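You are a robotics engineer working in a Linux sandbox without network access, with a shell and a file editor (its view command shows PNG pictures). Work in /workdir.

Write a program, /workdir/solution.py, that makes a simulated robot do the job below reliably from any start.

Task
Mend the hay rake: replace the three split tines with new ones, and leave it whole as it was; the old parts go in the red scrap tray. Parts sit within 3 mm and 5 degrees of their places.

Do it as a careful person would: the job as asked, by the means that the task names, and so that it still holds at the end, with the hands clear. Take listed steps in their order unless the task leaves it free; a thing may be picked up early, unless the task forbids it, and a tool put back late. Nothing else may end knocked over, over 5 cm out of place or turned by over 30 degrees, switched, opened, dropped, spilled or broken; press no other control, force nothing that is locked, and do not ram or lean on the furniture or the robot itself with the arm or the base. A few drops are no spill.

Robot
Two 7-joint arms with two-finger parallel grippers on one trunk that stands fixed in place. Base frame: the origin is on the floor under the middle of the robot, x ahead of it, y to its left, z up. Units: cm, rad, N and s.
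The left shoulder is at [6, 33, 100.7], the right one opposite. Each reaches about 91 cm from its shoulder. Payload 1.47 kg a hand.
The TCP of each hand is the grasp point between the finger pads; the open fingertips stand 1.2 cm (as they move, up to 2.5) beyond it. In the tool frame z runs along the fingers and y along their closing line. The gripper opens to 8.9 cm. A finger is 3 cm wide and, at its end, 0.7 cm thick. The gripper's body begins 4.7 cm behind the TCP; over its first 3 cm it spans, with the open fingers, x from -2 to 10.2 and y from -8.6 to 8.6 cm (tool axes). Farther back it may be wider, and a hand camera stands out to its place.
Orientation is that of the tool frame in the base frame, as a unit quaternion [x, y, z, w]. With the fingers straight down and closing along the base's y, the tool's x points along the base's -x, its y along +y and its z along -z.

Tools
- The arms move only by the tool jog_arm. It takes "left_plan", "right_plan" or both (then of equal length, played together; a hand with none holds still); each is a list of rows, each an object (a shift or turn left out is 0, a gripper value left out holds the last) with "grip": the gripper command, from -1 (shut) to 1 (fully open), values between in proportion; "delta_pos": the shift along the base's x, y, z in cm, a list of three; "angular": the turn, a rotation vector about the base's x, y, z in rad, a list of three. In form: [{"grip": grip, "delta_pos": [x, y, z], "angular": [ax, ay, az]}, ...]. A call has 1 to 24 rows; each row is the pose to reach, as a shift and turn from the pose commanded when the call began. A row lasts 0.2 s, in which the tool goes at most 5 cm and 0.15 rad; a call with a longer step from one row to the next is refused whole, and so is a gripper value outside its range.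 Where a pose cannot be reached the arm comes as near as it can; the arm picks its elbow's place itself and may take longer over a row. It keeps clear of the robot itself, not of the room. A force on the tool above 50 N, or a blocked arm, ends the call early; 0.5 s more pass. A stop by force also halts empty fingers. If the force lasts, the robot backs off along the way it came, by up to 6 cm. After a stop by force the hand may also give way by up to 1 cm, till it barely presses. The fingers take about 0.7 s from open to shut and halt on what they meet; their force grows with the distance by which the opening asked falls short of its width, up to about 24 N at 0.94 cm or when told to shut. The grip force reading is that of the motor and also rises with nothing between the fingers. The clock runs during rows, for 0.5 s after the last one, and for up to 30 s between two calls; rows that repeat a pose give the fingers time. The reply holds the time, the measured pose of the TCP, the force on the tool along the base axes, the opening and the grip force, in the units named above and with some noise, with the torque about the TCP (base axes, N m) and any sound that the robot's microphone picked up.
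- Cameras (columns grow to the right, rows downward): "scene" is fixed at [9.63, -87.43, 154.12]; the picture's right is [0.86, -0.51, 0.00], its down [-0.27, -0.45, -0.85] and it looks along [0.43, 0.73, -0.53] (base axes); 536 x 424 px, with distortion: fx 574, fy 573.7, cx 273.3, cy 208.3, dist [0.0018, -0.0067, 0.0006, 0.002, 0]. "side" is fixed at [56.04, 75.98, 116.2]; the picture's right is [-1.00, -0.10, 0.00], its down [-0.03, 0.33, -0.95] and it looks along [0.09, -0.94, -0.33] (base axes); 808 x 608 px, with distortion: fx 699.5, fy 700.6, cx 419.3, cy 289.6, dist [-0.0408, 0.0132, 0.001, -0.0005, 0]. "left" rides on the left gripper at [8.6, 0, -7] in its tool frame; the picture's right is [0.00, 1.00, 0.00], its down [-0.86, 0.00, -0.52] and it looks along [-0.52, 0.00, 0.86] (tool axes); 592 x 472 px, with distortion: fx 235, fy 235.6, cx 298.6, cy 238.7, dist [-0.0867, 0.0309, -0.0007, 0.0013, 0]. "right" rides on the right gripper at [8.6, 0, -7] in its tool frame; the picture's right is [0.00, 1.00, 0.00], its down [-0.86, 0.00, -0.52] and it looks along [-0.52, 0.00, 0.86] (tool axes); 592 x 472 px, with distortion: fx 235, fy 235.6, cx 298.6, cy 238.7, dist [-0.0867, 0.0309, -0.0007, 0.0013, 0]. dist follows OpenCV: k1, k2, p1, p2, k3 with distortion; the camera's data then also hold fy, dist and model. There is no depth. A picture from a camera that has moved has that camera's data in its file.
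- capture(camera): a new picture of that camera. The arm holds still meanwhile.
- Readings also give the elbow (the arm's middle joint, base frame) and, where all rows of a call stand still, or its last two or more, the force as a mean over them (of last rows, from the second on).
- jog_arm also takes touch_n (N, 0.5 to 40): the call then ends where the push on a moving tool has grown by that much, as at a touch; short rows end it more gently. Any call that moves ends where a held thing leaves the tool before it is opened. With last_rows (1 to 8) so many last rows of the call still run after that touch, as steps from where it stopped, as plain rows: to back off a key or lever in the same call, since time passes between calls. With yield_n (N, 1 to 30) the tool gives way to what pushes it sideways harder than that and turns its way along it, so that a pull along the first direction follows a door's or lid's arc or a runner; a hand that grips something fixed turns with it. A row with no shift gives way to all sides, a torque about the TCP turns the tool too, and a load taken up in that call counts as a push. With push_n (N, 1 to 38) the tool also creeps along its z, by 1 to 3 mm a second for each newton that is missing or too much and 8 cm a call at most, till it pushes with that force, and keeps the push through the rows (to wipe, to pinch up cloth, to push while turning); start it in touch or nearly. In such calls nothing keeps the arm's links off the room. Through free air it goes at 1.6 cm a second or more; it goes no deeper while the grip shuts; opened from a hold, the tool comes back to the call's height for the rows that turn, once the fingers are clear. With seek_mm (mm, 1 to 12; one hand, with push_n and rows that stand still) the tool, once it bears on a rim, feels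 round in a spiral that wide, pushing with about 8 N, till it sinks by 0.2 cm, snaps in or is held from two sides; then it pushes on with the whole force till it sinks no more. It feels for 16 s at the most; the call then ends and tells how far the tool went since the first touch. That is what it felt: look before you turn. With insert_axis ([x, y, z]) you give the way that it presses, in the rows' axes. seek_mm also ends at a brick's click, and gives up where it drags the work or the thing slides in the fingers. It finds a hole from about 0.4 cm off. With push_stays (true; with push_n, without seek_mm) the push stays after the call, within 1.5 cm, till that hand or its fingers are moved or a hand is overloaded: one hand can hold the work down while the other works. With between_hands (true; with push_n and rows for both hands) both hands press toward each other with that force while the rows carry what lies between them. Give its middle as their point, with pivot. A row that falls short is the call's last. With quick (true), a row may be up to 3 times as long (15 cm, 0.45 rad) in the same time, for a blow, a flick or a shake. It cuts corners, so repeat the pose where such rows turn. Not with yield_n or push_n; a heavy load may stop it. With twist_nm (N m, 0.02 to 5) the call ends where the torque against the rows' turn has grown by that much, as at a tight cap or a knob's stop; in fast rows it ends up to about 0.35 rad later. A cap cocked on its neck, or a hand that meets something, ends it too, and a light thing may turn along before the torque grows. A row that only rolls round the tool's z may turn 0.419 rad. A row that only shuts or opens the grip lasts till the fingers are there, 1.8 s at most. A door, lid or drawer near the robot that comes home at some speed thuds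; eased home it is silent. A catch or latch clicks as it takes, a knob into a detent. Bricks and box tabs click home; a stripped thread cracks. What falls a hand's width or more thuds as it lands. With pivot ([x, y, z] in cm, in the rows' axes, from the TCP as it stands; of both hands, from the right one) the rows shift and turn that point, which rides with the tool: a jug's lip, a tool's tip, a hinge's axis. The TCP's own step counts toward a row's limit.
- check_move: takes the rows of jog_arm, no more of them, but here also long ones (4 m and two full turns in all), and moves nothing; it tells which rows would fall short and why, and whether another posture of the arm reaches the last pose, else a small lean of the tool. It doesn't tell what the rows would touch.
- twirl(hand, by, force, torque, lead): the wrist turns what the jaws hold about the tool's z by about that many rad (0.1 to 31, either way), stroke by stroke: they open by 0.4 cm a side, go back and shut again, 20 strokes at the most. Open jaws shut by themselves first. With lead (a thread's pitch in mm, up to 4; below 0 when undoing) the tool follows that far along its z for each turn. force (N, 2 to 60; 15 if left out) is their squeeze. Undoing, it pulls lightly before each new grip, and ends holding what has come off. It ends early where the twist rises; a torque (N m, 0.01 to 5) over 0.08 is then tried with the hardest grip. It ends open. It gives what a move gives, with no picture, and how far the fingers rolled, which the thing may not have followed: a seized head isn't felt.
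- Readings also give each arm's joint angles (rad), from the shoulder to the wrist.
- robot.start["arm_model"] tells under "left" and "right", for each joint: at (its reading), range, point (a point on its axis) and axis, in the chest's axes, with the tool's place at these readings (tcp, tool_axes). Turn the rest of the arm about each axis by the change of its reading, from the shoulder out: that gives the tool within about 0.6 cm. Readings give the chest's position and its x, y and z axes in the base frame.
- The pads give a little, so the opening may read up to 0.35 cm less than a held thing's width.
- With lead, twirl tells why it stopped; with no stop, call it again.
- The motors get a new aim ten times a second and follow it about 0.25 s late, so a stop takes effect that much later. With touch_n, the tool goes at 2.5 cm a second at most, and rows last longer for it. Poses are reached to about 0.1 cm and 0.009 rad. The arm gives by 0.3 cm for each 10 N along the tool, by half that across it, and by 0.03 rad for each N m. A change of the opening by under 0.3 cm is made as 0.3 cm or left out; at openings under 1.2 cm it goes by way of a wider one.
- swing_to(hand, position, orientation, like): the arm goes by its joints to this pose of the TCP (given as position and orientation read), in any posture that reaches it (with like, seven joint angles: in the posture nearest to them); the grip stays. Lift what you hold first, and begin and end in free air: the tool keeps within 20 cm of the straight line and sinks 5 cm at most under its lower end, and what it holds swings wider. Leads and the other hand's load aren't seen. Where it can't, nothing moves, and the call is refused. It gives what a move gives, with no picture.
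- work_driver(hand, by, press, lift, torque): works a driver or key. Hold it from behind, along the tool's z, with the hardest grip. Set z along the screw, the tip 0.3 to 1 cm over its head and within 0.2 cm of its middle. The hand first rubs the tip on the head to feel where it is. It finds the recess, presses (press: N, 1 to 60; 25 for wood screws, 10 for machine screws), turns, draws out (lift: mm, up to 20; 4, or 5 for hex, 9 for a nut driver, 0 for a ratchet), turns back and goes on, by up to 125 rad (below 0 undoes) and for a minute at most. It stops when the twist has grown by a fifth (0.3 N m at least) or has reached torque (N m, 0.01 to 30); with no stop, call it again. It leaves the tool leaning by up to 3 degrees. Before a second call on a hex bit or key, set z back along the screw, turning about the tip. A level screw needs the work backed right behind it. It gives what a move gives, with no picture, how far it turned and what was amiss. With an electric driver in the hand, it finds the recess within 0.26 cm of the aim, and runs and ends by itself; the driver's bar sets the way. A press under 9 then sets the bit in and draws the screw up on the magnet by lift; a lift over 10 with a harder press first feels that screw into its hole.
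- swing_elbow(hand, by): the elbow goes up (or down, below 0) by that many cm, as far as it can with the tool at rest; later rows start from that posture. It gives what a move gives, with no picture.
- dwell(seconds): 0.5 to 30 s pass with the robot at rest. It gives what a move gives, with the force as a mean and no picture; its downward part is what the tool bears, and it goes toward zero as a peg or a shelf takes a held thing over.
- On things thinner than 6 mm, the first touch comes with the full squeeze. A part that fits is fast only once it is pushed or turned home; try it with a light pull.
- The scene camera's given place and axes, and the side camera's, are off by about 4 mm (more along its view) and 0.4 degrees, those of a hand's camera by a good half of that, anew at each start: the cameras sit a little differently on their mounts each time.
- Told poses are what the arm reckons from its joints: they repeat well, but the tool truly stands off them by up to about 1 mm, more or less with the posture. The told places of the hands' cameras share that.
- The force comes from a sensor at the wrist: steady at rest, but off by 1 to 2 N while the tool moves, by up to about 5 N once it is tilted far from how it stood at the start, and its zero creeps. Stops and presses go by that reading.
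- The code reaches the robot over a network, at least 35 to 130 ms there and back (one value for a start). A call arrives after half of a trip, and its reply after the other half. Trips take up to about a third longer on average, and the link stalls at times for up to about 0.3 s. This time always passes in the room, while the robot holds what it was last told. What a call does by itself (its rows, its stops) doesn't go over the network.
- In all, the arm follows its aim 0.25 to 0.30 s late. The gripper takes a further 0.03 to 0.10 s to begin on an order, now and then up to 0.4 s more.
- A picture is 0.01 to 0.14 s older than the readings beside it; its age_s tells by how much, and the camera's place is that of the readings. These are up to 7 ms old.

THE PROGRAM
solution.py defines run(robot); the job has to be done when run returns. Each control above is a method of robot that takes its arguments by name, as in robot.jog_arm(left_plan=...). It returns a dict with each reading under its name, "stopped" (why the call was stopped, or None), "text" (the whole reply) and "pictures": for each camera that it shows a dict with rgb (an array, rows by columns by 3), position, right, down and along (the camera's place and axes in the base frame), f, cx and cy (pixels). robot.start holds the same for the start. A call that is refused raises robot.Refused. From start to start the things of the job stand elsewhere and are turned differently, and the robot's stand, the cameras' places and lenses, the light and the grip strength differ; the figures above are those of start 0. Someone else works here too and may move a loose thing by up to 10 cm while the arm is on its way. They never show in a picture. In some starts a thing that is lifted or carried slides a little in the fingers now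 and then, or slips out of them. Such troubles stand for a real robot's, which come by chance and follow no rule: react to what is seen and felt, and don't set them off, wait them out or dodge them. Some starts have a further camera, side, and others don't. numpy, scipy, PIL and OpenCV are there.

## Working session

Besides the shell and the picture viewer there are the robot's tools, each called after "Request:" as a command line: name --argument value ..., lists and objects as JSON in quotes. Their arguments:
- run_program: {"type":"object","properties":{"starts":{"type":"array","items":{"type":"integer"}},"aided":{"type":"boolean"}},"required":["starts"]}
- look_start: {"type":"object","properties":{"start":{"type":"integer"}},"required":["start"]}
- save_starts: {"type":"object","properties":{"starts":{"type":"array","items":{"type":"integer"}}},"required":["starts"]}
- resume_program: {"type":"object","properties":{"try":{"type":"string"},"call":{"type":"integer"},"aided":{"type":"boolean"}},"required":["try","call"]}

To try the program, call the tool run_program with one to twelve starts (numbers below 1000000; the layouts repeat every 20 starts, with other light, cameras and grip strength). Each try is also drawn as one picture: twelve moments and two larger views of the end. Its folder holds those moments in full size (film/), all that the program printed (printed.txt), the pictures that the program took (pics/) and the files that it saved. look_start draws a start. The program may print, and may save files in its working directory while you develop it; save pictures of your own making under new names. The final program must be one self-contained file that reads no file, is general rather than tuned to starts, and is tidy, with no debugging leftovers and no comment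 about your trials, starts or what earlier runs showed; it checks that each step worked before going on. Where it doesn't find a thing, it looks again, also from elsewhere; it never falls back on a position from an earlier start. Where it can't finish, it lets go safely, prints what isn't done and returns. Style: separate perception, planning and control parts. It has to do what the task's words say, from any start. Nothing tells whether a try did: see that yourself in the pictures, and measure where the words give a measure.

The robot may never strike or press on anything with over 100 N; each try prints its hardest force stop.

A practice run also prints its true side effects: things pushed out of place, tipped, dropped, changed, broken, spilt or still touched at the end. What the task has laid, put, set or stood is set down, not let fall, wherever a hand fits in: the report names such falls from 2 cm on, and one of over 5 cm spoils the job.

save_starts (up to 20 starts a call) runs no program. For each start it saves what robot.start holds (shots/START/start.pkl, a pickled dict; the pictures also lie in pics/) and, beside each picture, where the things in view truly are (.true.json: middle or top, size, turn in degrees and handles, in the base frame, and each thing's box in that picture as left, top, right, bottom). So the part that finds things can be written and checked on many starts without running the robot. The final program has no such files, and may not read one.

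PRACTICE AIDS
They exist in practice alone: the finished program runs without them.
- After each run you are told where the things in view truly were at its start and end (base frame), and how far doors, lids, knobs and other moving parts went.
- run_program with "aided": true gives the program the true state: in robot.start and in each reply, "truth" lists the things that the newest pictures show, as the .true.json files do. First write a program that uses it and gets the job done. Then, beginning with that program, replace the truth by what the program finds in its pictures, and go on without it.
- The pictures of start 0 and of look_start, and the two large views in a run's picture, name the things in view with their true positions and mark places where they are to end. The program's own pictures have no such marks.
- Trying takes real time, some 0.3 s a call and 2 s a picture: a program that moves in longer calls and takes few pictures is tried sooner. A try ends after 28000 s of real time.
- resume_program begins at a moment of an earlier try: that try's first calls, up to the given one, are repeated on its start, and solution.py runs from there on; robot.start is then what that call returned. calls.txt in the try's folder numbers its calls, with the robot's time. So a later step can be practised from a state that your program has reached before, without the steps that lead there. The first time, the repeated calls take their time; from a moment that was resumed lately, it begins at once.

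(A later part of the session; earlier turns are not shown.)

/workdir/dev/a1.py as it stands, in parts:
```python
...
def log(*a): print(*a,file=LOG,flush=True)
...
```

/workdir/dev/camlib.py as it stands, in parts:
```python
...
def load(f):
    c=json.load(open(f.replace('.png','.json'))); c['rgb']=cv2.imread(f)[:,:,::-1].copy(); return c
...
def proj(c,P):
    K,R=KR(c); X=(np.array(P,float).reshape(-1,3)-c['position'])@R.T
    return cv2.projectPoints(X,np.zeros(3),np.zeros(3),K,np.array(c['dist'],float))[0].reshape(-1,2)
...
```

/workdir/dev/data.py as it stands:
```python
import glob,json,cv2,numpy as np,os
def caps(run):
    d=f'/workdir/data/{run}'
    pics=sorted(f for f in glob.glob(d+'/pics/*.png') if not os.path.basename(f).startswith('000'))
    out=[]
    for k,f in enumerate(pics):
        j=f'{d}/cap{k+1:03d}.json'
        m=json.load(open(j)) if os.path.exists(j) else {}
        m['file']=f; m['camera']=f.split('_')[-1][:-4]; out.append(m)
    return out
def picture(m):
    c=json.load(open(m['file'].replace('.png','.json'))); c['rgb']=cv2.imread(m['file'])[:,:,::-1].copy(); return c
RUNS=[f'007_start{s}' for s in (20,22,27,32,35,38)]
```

View /workdir/view/m.png

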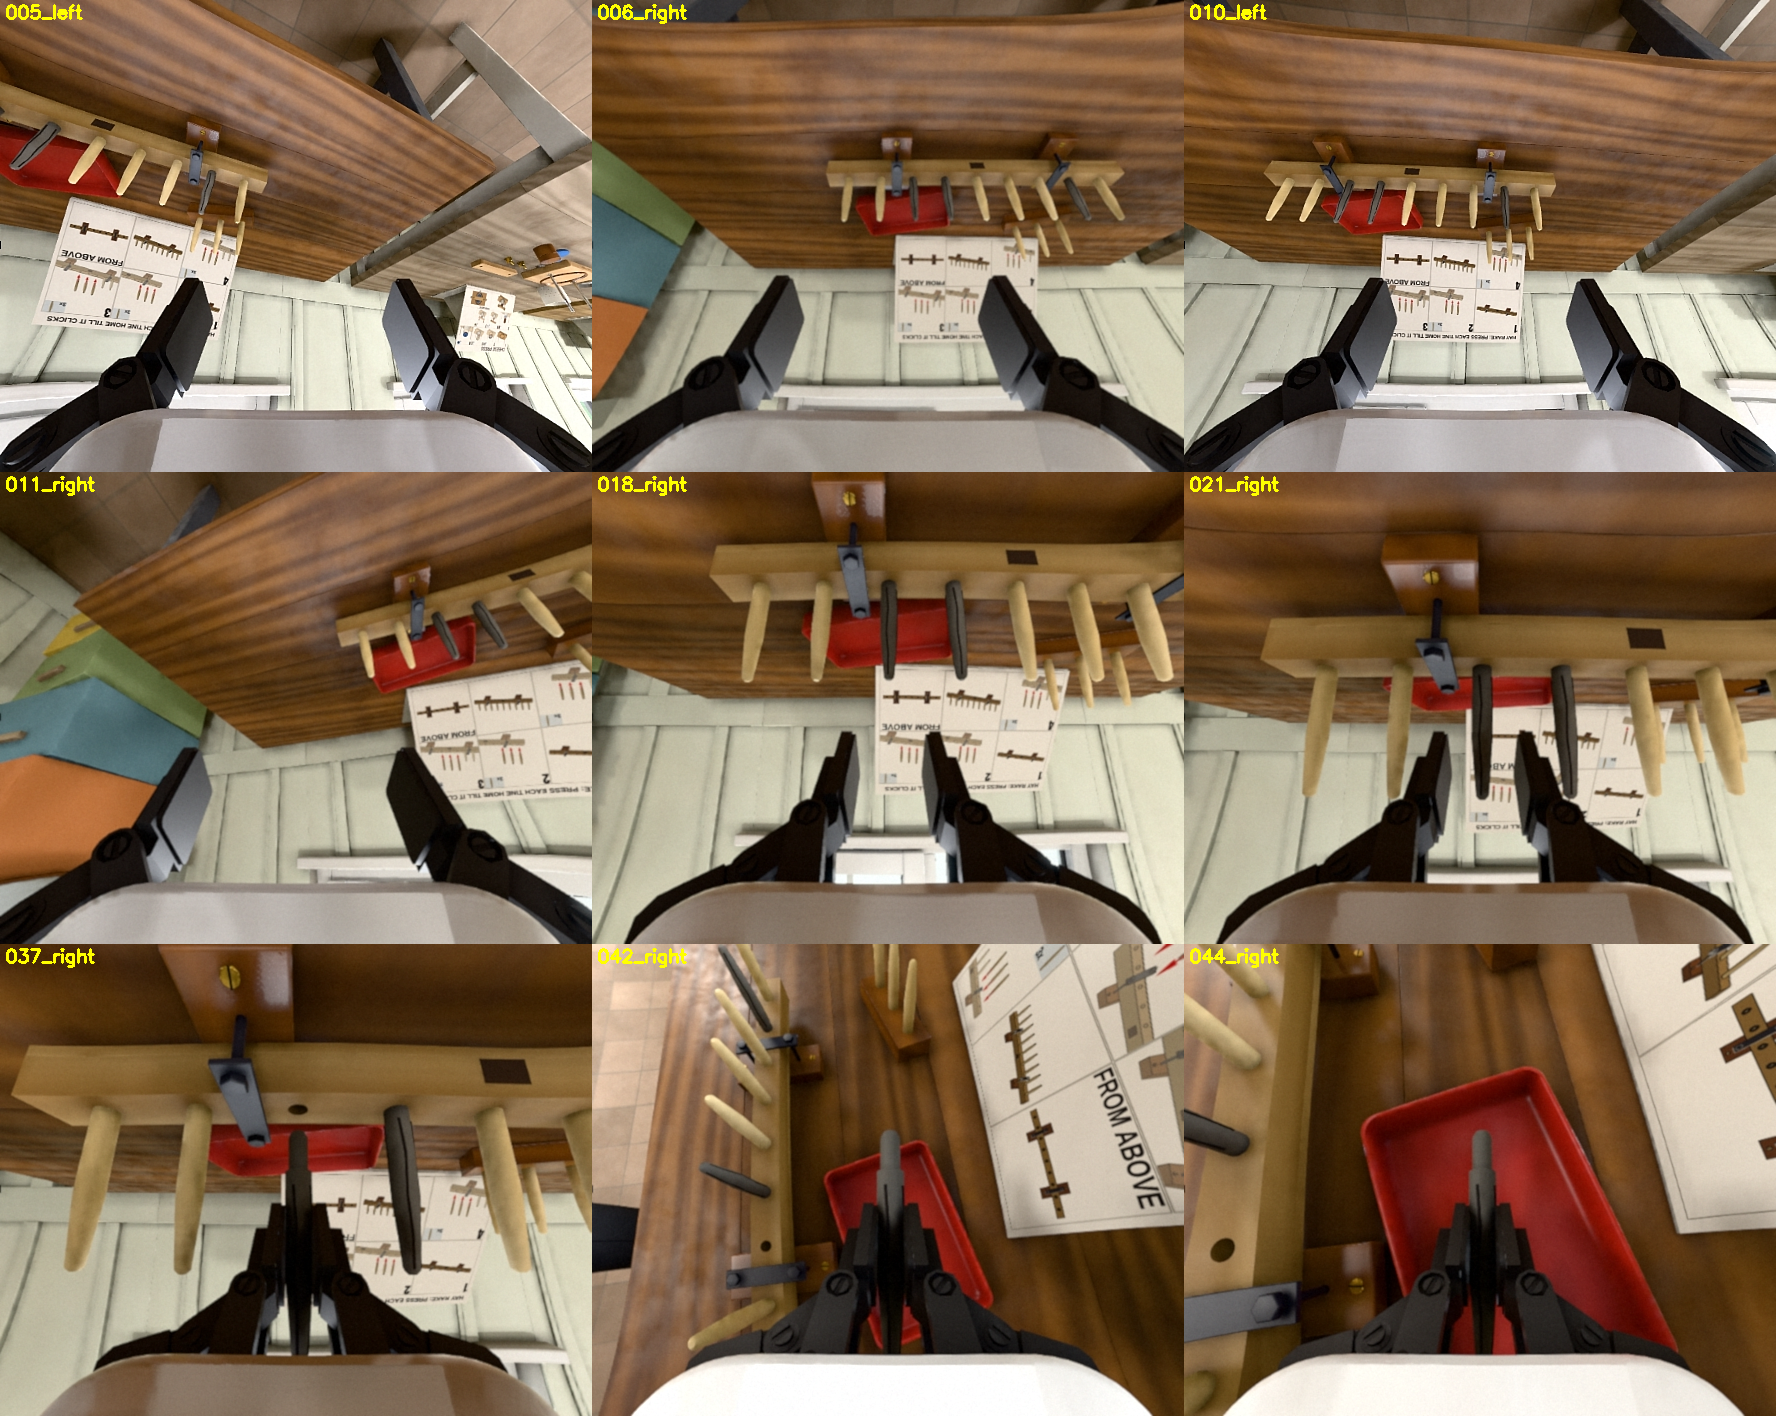

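View /workdir/view/m2.png

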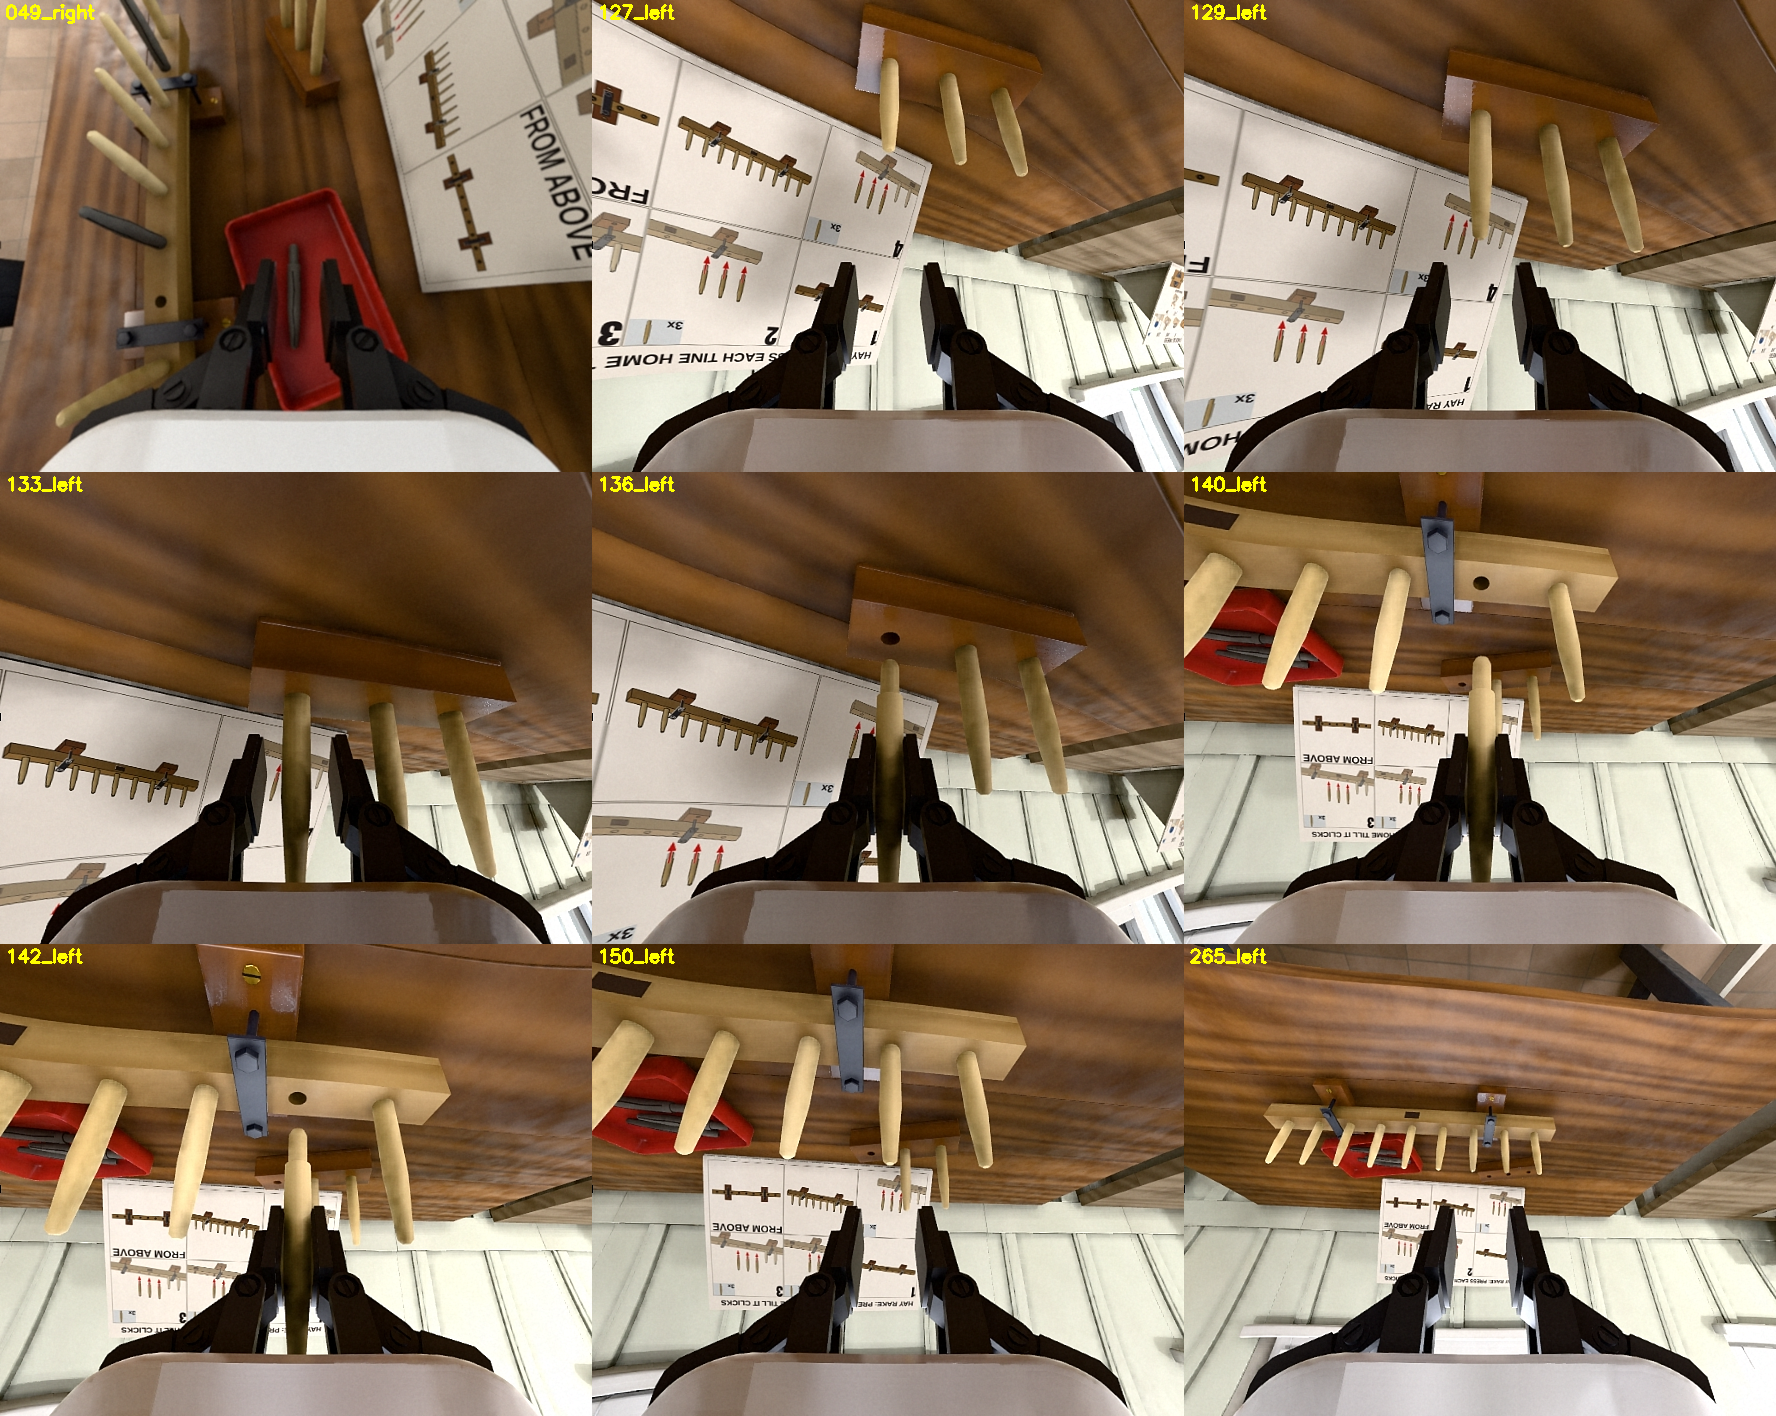

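```bash
cd /workdir/dev; cat > t_col.py <<'E'
from data import *; from camlib import proj
import numpy as np
rng=np.random.default_rng(0)
def feat(p):
    l=np.log(p.astype(float)+6); return np.c_[l[:,0]-l[:,1],l[:,1]-l[:,2],l[:,1]]
for run in RUNS:
    C=caps(run)
    for i in (1,2,4,9,23,27):
        m=C[i]; c=picture(m); im=cv2.GaussianBlur(c['rgb'],(0,0),0.7)
        def samp(P):
            uv=proj(c,P); ok=(uv[:,0]>2)&(uv[:,0]<589)&(uv[:,1]>2)&(uv[:,1]<262)&((np.array(P)-c['position'])@c['along']>5); uv=np.round(uv[ok]).astype(int)
            return feat(im[uv[:,1],uv[:,0]]) if ok.any() else np.full((1,3),np.nan)
        out=''
        for n in ('ash tine','split tine'):
            P=[np.array(t['centre'])+[0,0,h] for t in m['truth'] if t['name']==n and t['tilt']<3 for h in (-2,0,2,4)]
            f=samp(P) if P else np.full((1,3),np.nan)
            out+=f" | {n[:3]} {np.round(np.median(f,0),2)}"
        f=samp(np.c_[rng.uniform(35,80,400),rng.uniform(-35,45,400),np.full(400,74)])
        print(run[4:],i,m['camera'][0],out,'| tab',np.round(np.median(f,0),2))
E
python t_col.py
```

```text
start20 1 r  | ash [0.16 0.38 5.04] | spl [0.09 0.13 4.28] | tab [0.32 0.39 4.41]
start20 2 l  | ash [0.15 0.34 5.18] | spl [0.12 0.1  4.32] | tab [0.32 0.41 4.47]
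start20 4 r  | ash [0.18 0.42 5.01] | spl [0.11 0.17 4.09] | tab [0.38 0.61 4.12]
start20 9 r  | ash [0.18 0.46 4.78] | spl [0.13 0.15 3.76] | tab [0.28 0.32 4.49]
start20 23 l  | ash [0.18 0.42 4.97] | spl [nan nan nan] | tab [0.39 0.59 4.34]
start20 27 l  | ash [0.16 0.37 5.2 ] | spl [nan nan nan] | tab [0.35 0.46 4.26]
start22 1 r  | ash [0.16 0.33 4.92] | spl [0.11 0.09 3.86] | tab [0.4  0.45 4.09]
start22 2 l  | ash [0.22 0.44 4.92] | spl [0.16 0.16 4.1 ] | tab [0.48 0.6  4.09]
start22 4 r  | ash [0.18 0.41 4.8 ] | spl [0.14 0.14 3.76] | tab [0.32 0.38 4.09]
start22 9 r  | ash [0.15 0.28 4.74] | spl [0.09 0.01 3.65] | tab [0.34 0.39 3.97]
start22 23 l  | ash [0.21 0.42 4.91] | spl [nan nan nan] | tab [0.47 0.72 4.13]
start22 27 l  | ash [0.21 0.45 4.96] | spl [nan nan nan] | tab [0.42 0.52 4.31]
start27 1 r  | ash [0.19 0.45 5.02] | spl [0.13 0.24 4.1 ] | tab [0.22 0.3  4.67]
start27 2 l  | ash [0.19 0.43 4.97] | spl [0.17 0.25 4.04] | tab [0.24 0.29 4.61]
start27 4 r  | ash [0.19 0.48 5.02] | spl [0.15 0.26 4.13] | tab [0.19 0.3  4.75]
start27 9 r  | ash [0.12 0.28 5.34] | spl [0.03 0.07 4.6 ] | tab [0.31 0.41 4.53]
start27 23 l  | ash [0.2  0.46 4.96] | spl [nan nan nan] | tab [0.36 0.5  4.45]
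start27 27 l  | ash [0.2  0.51 4.96] | spl [nan nan nan] | tab [0.3  0.43 4.61]
start32 1 r  | ash [0.22 0.4  4.98] | spl [0.17 0.17 3.93] | tab [0.39 0.39 4.23]
start32 2 l  | ash [0.21 0.43 4.87] | spl [0.16 0.18 3.96] | tab [0.4  0.42 4.03]
start32 4 r  | ash [0.24 0.44 4.97] | spl [0.21 0.23 3.81] | tab [0.32 0.37 4.43]
start32 9 r  | ash [0.18 0.29 5.21] | spl [0.1  0.06 4.25] | tab [0.41 0.42 4.32]
start32 23 l  | ash [0.2  0.42 5.  ] | spl [nan nan nan] | tab [0.42 0.49 4.11]
start32 27 l  | ash [0.21 0.44 4.95] | spl [nan nan nan] | tab [0.38 0.4  4.3 ]
start35 1 r  | ash [0.17 0.37 5.14] | spl [0.13 0.19 4.05] | tab [0.42 0.51 4.25]
start35 2 l  | ash [0.14 0.38 5.17] | spl [0.05 0.1  4.51] | tab [0.39 0.56 4.2 ]
start35 4 r  | ash [0.17 0.4  5.15] | spl [0.11 0.13 4.09] | tab [0.34 0.47 4.32]
start35 9 r  | ash [0.15 0.32 5.  ] | spl [0.09 0.11 3.92] | tab [0.42 0.65 4.23]
start35 23 l  | ash [0.16 0.39 4.96] | spl [nan nan nan] | tab [0.34 0.41 4.25]
start35 27 l  | ash [0.12 0.39 5.14] | spl [nan nan nan] | tab [0.31 0.36 4.32]
start38 1 r  | ash [0.19 0.4  5.23] | spl [0.16 0.21 4.26] | tab [0.26 0.22 4.81]
start38 2 l  | ash [0.2  0.45 5.09] | spl [0.14 0.23 4.36] | tab [0.25 0.27 4.7 ]
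start38 4 r  | ash [0.19 0.39 5.21] | spl [0.19 0.26 4.16] | tab [0.2  0.28 4.92]
start38 9 r  | ash [0.13 0.26 5.43] | spl [0.06 0.06 4.79] | tab [0.35 0.44 4.7 ]
start38 23 l  | ash [0.18 0.4  5.24] | spl [nan nan nan] | tab [0.21 0.18 4.95]
start38 27 l  | ash [0.19 0.46 5.21] | spl [nan nan nan] | tab [0.25 0.37 4.91]
```

```bash
cd /workdir/dev; cat > t_col2.py <<'E'
from data import *
rows=[]
for run,i in ((RUNS[2],1),(RUNS[5],2),(RUNS[1],2),(RUNS[3],1),(RUNS[4],2),(RUNS[5],23)):
    c=picture(caps(run)[i]); im=c['rgb'][40:300]
    l=np.log(cv2.GaussianBlur(im.astype(np.float32),(0,0),0.8)+6); a=l[...,0]-l[...,1]; b=l[...,1]-l[...,2]
    g=lambda x,lo,hi: cv2.cvtColor(np.clip((x-lo)/(hi-lo)*255,0,255).astype(np.uint8),cv2.COLOR_GRAY2BGR)
    rows.append(np.hstack([im[:,:,::-1],g(b-1.6*a,-0.3,0.3),g(a,-0.05,0.5)]))
cv2.imwrite('/workdir/view/m.png',np.vstack(rows))
E
python t_col2.py
```

```text
(no output)
```

View /workdir/view/m.png

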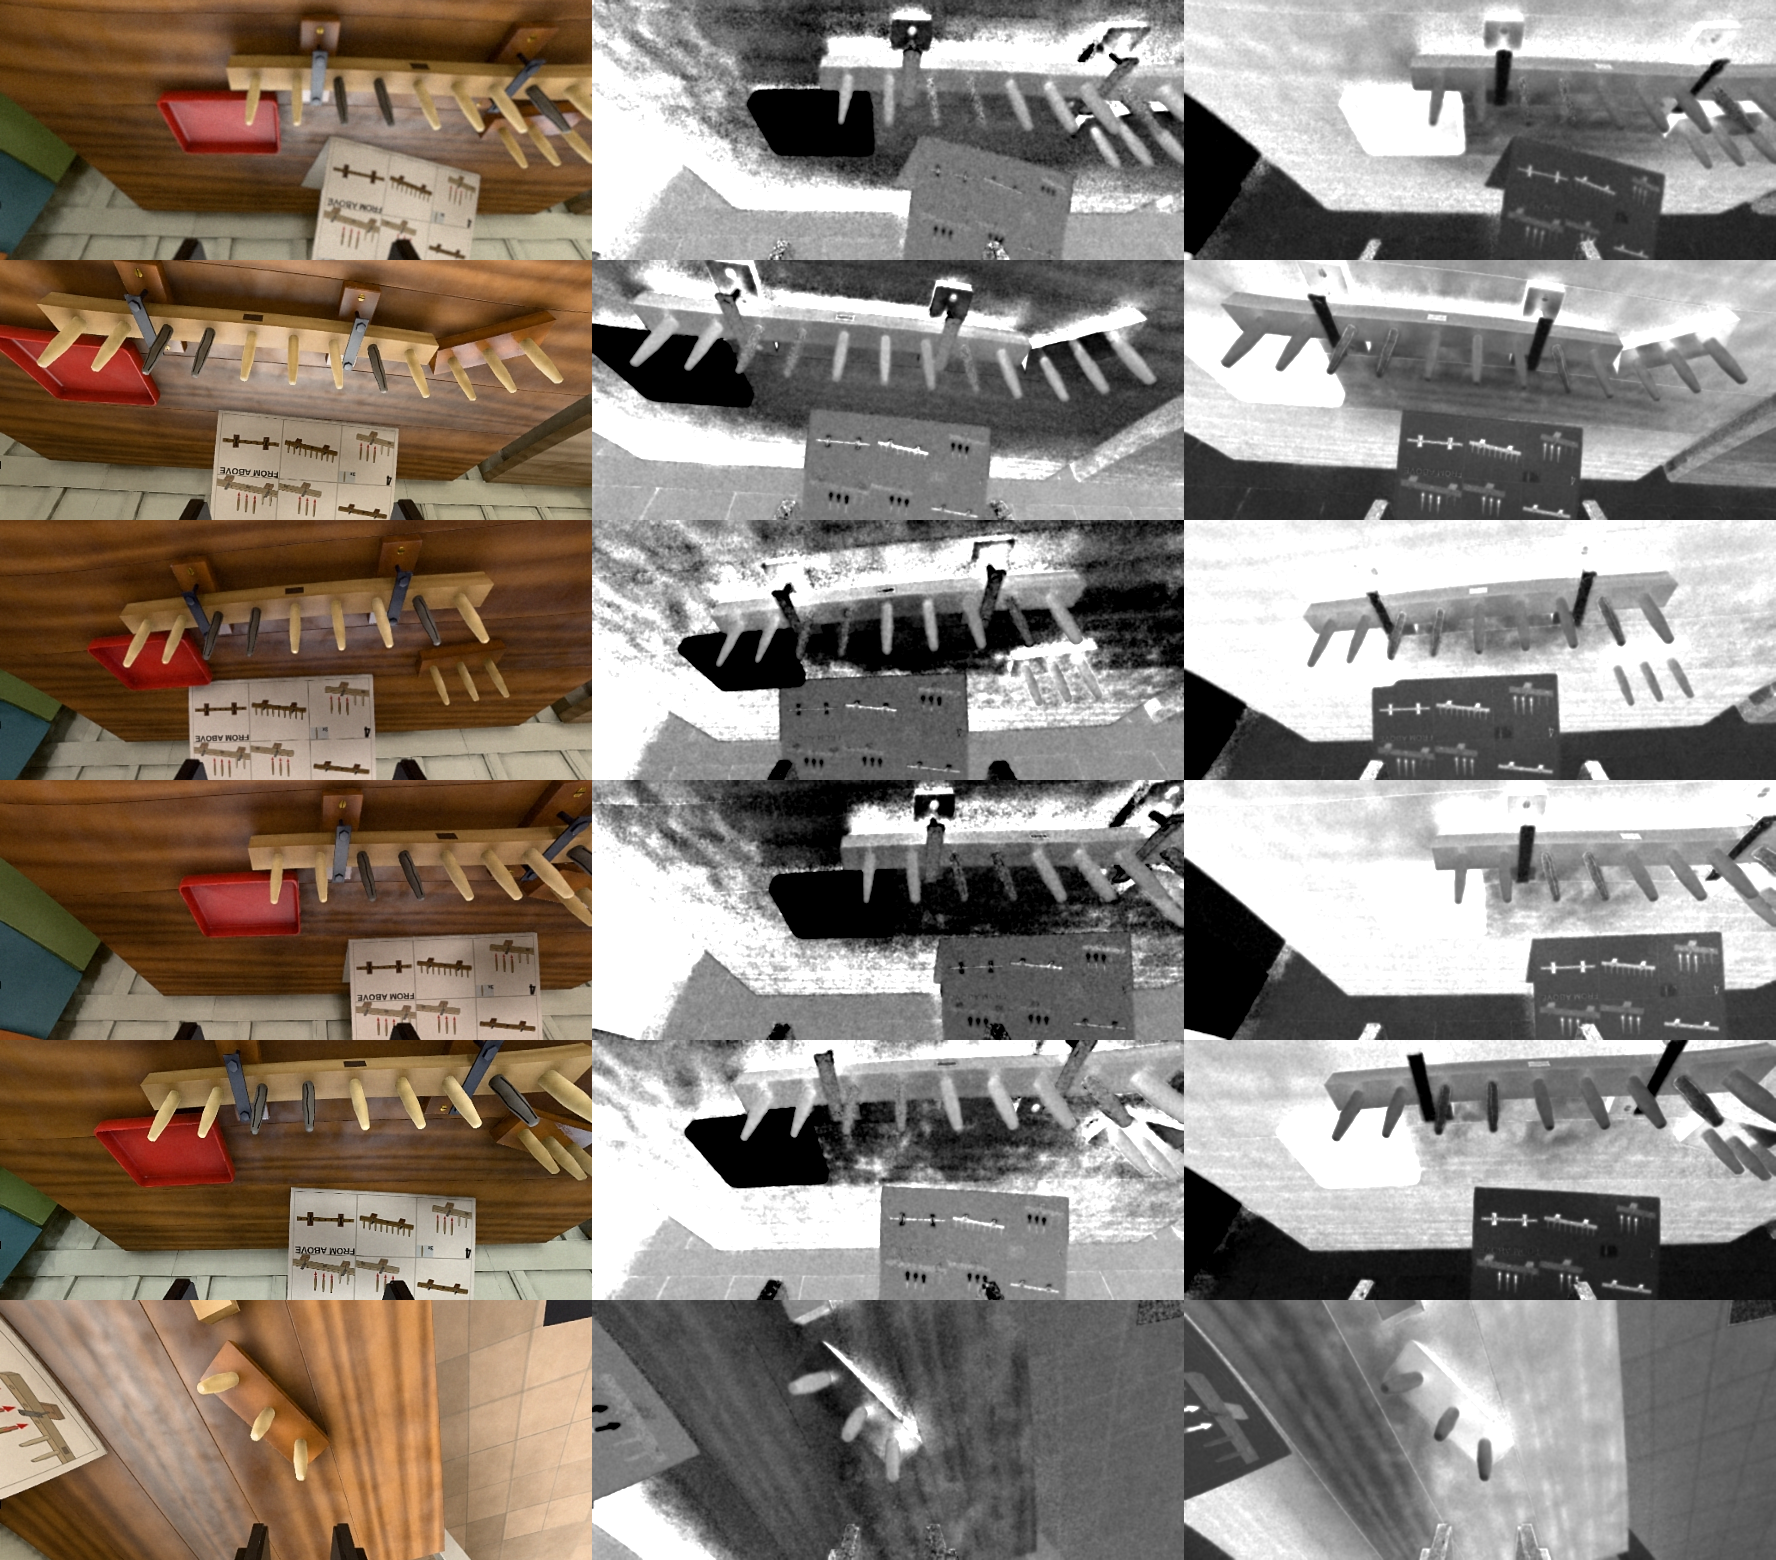

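```bash
cd /workdir/dev; cat > t_col2.py <<'E'
from data import *
rows=[]
for run,i in ((RUNS[2],1),(RUNS[5],2),(RUNS[1],2),(RUNS[3],1),(RUNS[0],2),(RUNS[5],23)):
    c=picture(caps(run)[i]); im=c['rgb'][40:300]
    l=cv2.GaussianBlur(im.astype(np.float32),(0,0),0.8); R,G,B=l.transpose(2,0,1)
    g=lambda x,lo,hi: cv2.cvtColor(np.clip((x-lo)/(hi-lo)*255,0,255).astype(np.uint8),cv2.COLOR_GRAY2BGR)
    rows.append(np.hstack([g((2*G-R-B)/(R+G+B+150),-0.05,0.08),g((2*G-R-B)/(R+G+B+150)+0.04*np.log((G+20)/120),-0.07,0.09),g(np.log(R+20),4,5.6)]))
cv2.imwrite('/workdir/view/m.png',np.vstack(rows))
E
python t_col2.py
```

```text
(no output)
```

View /workdir/view/m.png

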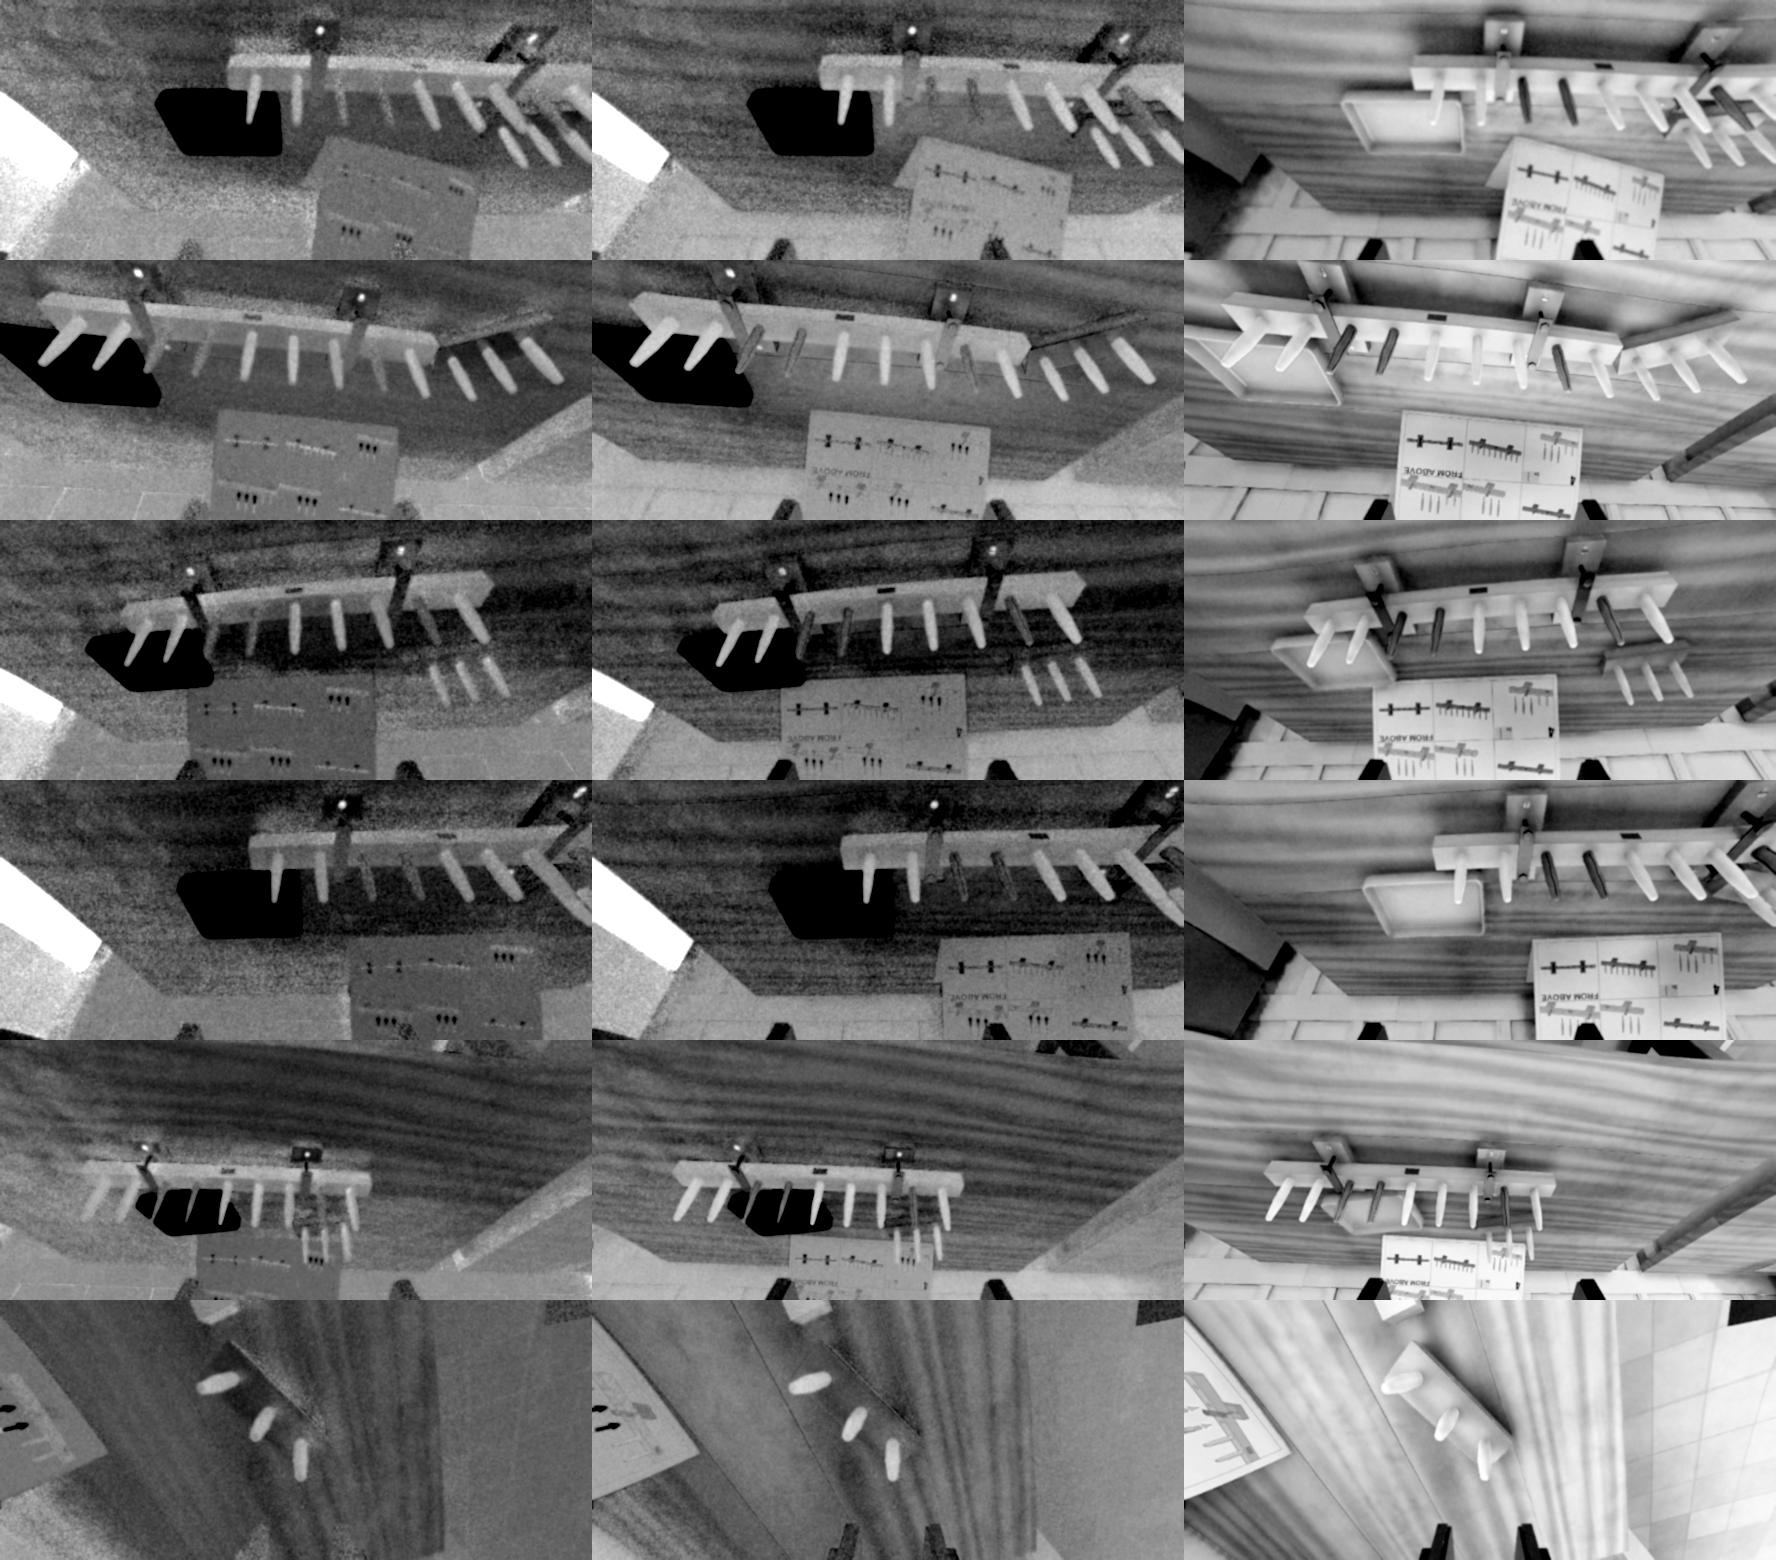

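```bash
cd /workdir/dev; cat > t_f.py <<'E'
from data import *; from camlib import *
from scipy.spatial.transform import Rotation
import pickle
for s in range(0,20,3):
    st=pickle.load(open(f'/workdir/shots/{s}/start.pkl','rb'))
    for h in ('left',):
        c=st['pictures'][h]; R=Rotation.from_quat(st[h+'_orientation']).as_matrix()
        print(s,np.round((np.array(c['position'])-st[h+'_position'])@R,2),np.round(np.array(c['along'])@R,3),c['f'],c['cx'],c['cy'],c.get('dist'),c['rgb'].shape,st[h+'_grip_width'])
ims=[]
for run in RUNS[:2]:
    m=caps(run)[1]; c=picture(m); r=m['readings']; R=Rotation.from_quat(r['right_orientation']).as_matrix()
    im=cv2.resize(cv2.convertScaleAbs(c['rgb'][250:420,140:460,::-1],alpha=1.5),None,fx=5,fy=5,interpolation=cv2.INTER_CUBIC)
    for sg in (-1,1):
        P=np.array([[1.5,5.14,1.2],[1.5,4.44,1.2],[-1.5,4.44,1.2],[-1.5,4.44,-2]])*[1,sg,1]
        uv=(proj(c,P@R.T+r['right_position'])-[140,250]+0.5)*5
        cv2.polylines(im,[uv.astype(np.int32)],False,(0,0,255),1)
    ims.append(im)
cv2.imwrite('/workdir/view/m.png',np.vstack(ims))
E
python t_f.py
```

```text
0 [ 8.62  0.05 -7.07] [-0.518  0.001  0.856] 235.0 298.6 238.7 [-0.0867  0.0309 -0.0007  0.0013  0.    ] (472, 592, 3) 8.88
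3 [ 8.64  0.07 -7.07] [-0.517  0.001  0.856] 235.0 298.6 238.7 [-0.0867  0.0309 -0.0007  0.0013  0.    ] (472, 592, 3) 8.87
6 [ 8.64  0.07 -7.04] [-0.519  0.001  0.855] 235.0 298.6 238.7 [-0.0867  0.0309 -0.0007  0.0013  0.    ] (472, 592, 3) 8.89
9 [ 8.63  0.03 -7.05] [-0.517 -0.     0.856] 235.0 298.6 238.7 [-0.0867  0.0309 -0.0007  0.0013  0.    ] (472, 592, 3) 8.88
12 [ 8.63  0.07 -7.05] [-0.517  0.001  0.856] 235.0 298.6 238.7 [-0.0867  0.0309 -0.0007  0.0013  0.    ] (472, 592, 3) 8.88
15 [ 8.6   0.07 -7.05] [-0.517  0.001  0.856] 235.0 298.6 238.7 [-0.0867  0.0309 -0.0007  0.0013  0.    ] (472, 592, 3) 8.88
18 [ 8.66  0.03 -7.05] [-0.516  0.002  0.857] 235.0 298.6 238.7 [-0.0867  0.0309 -0.0007  0.0013  0.    ] (472, 592, 3) 8.9
```

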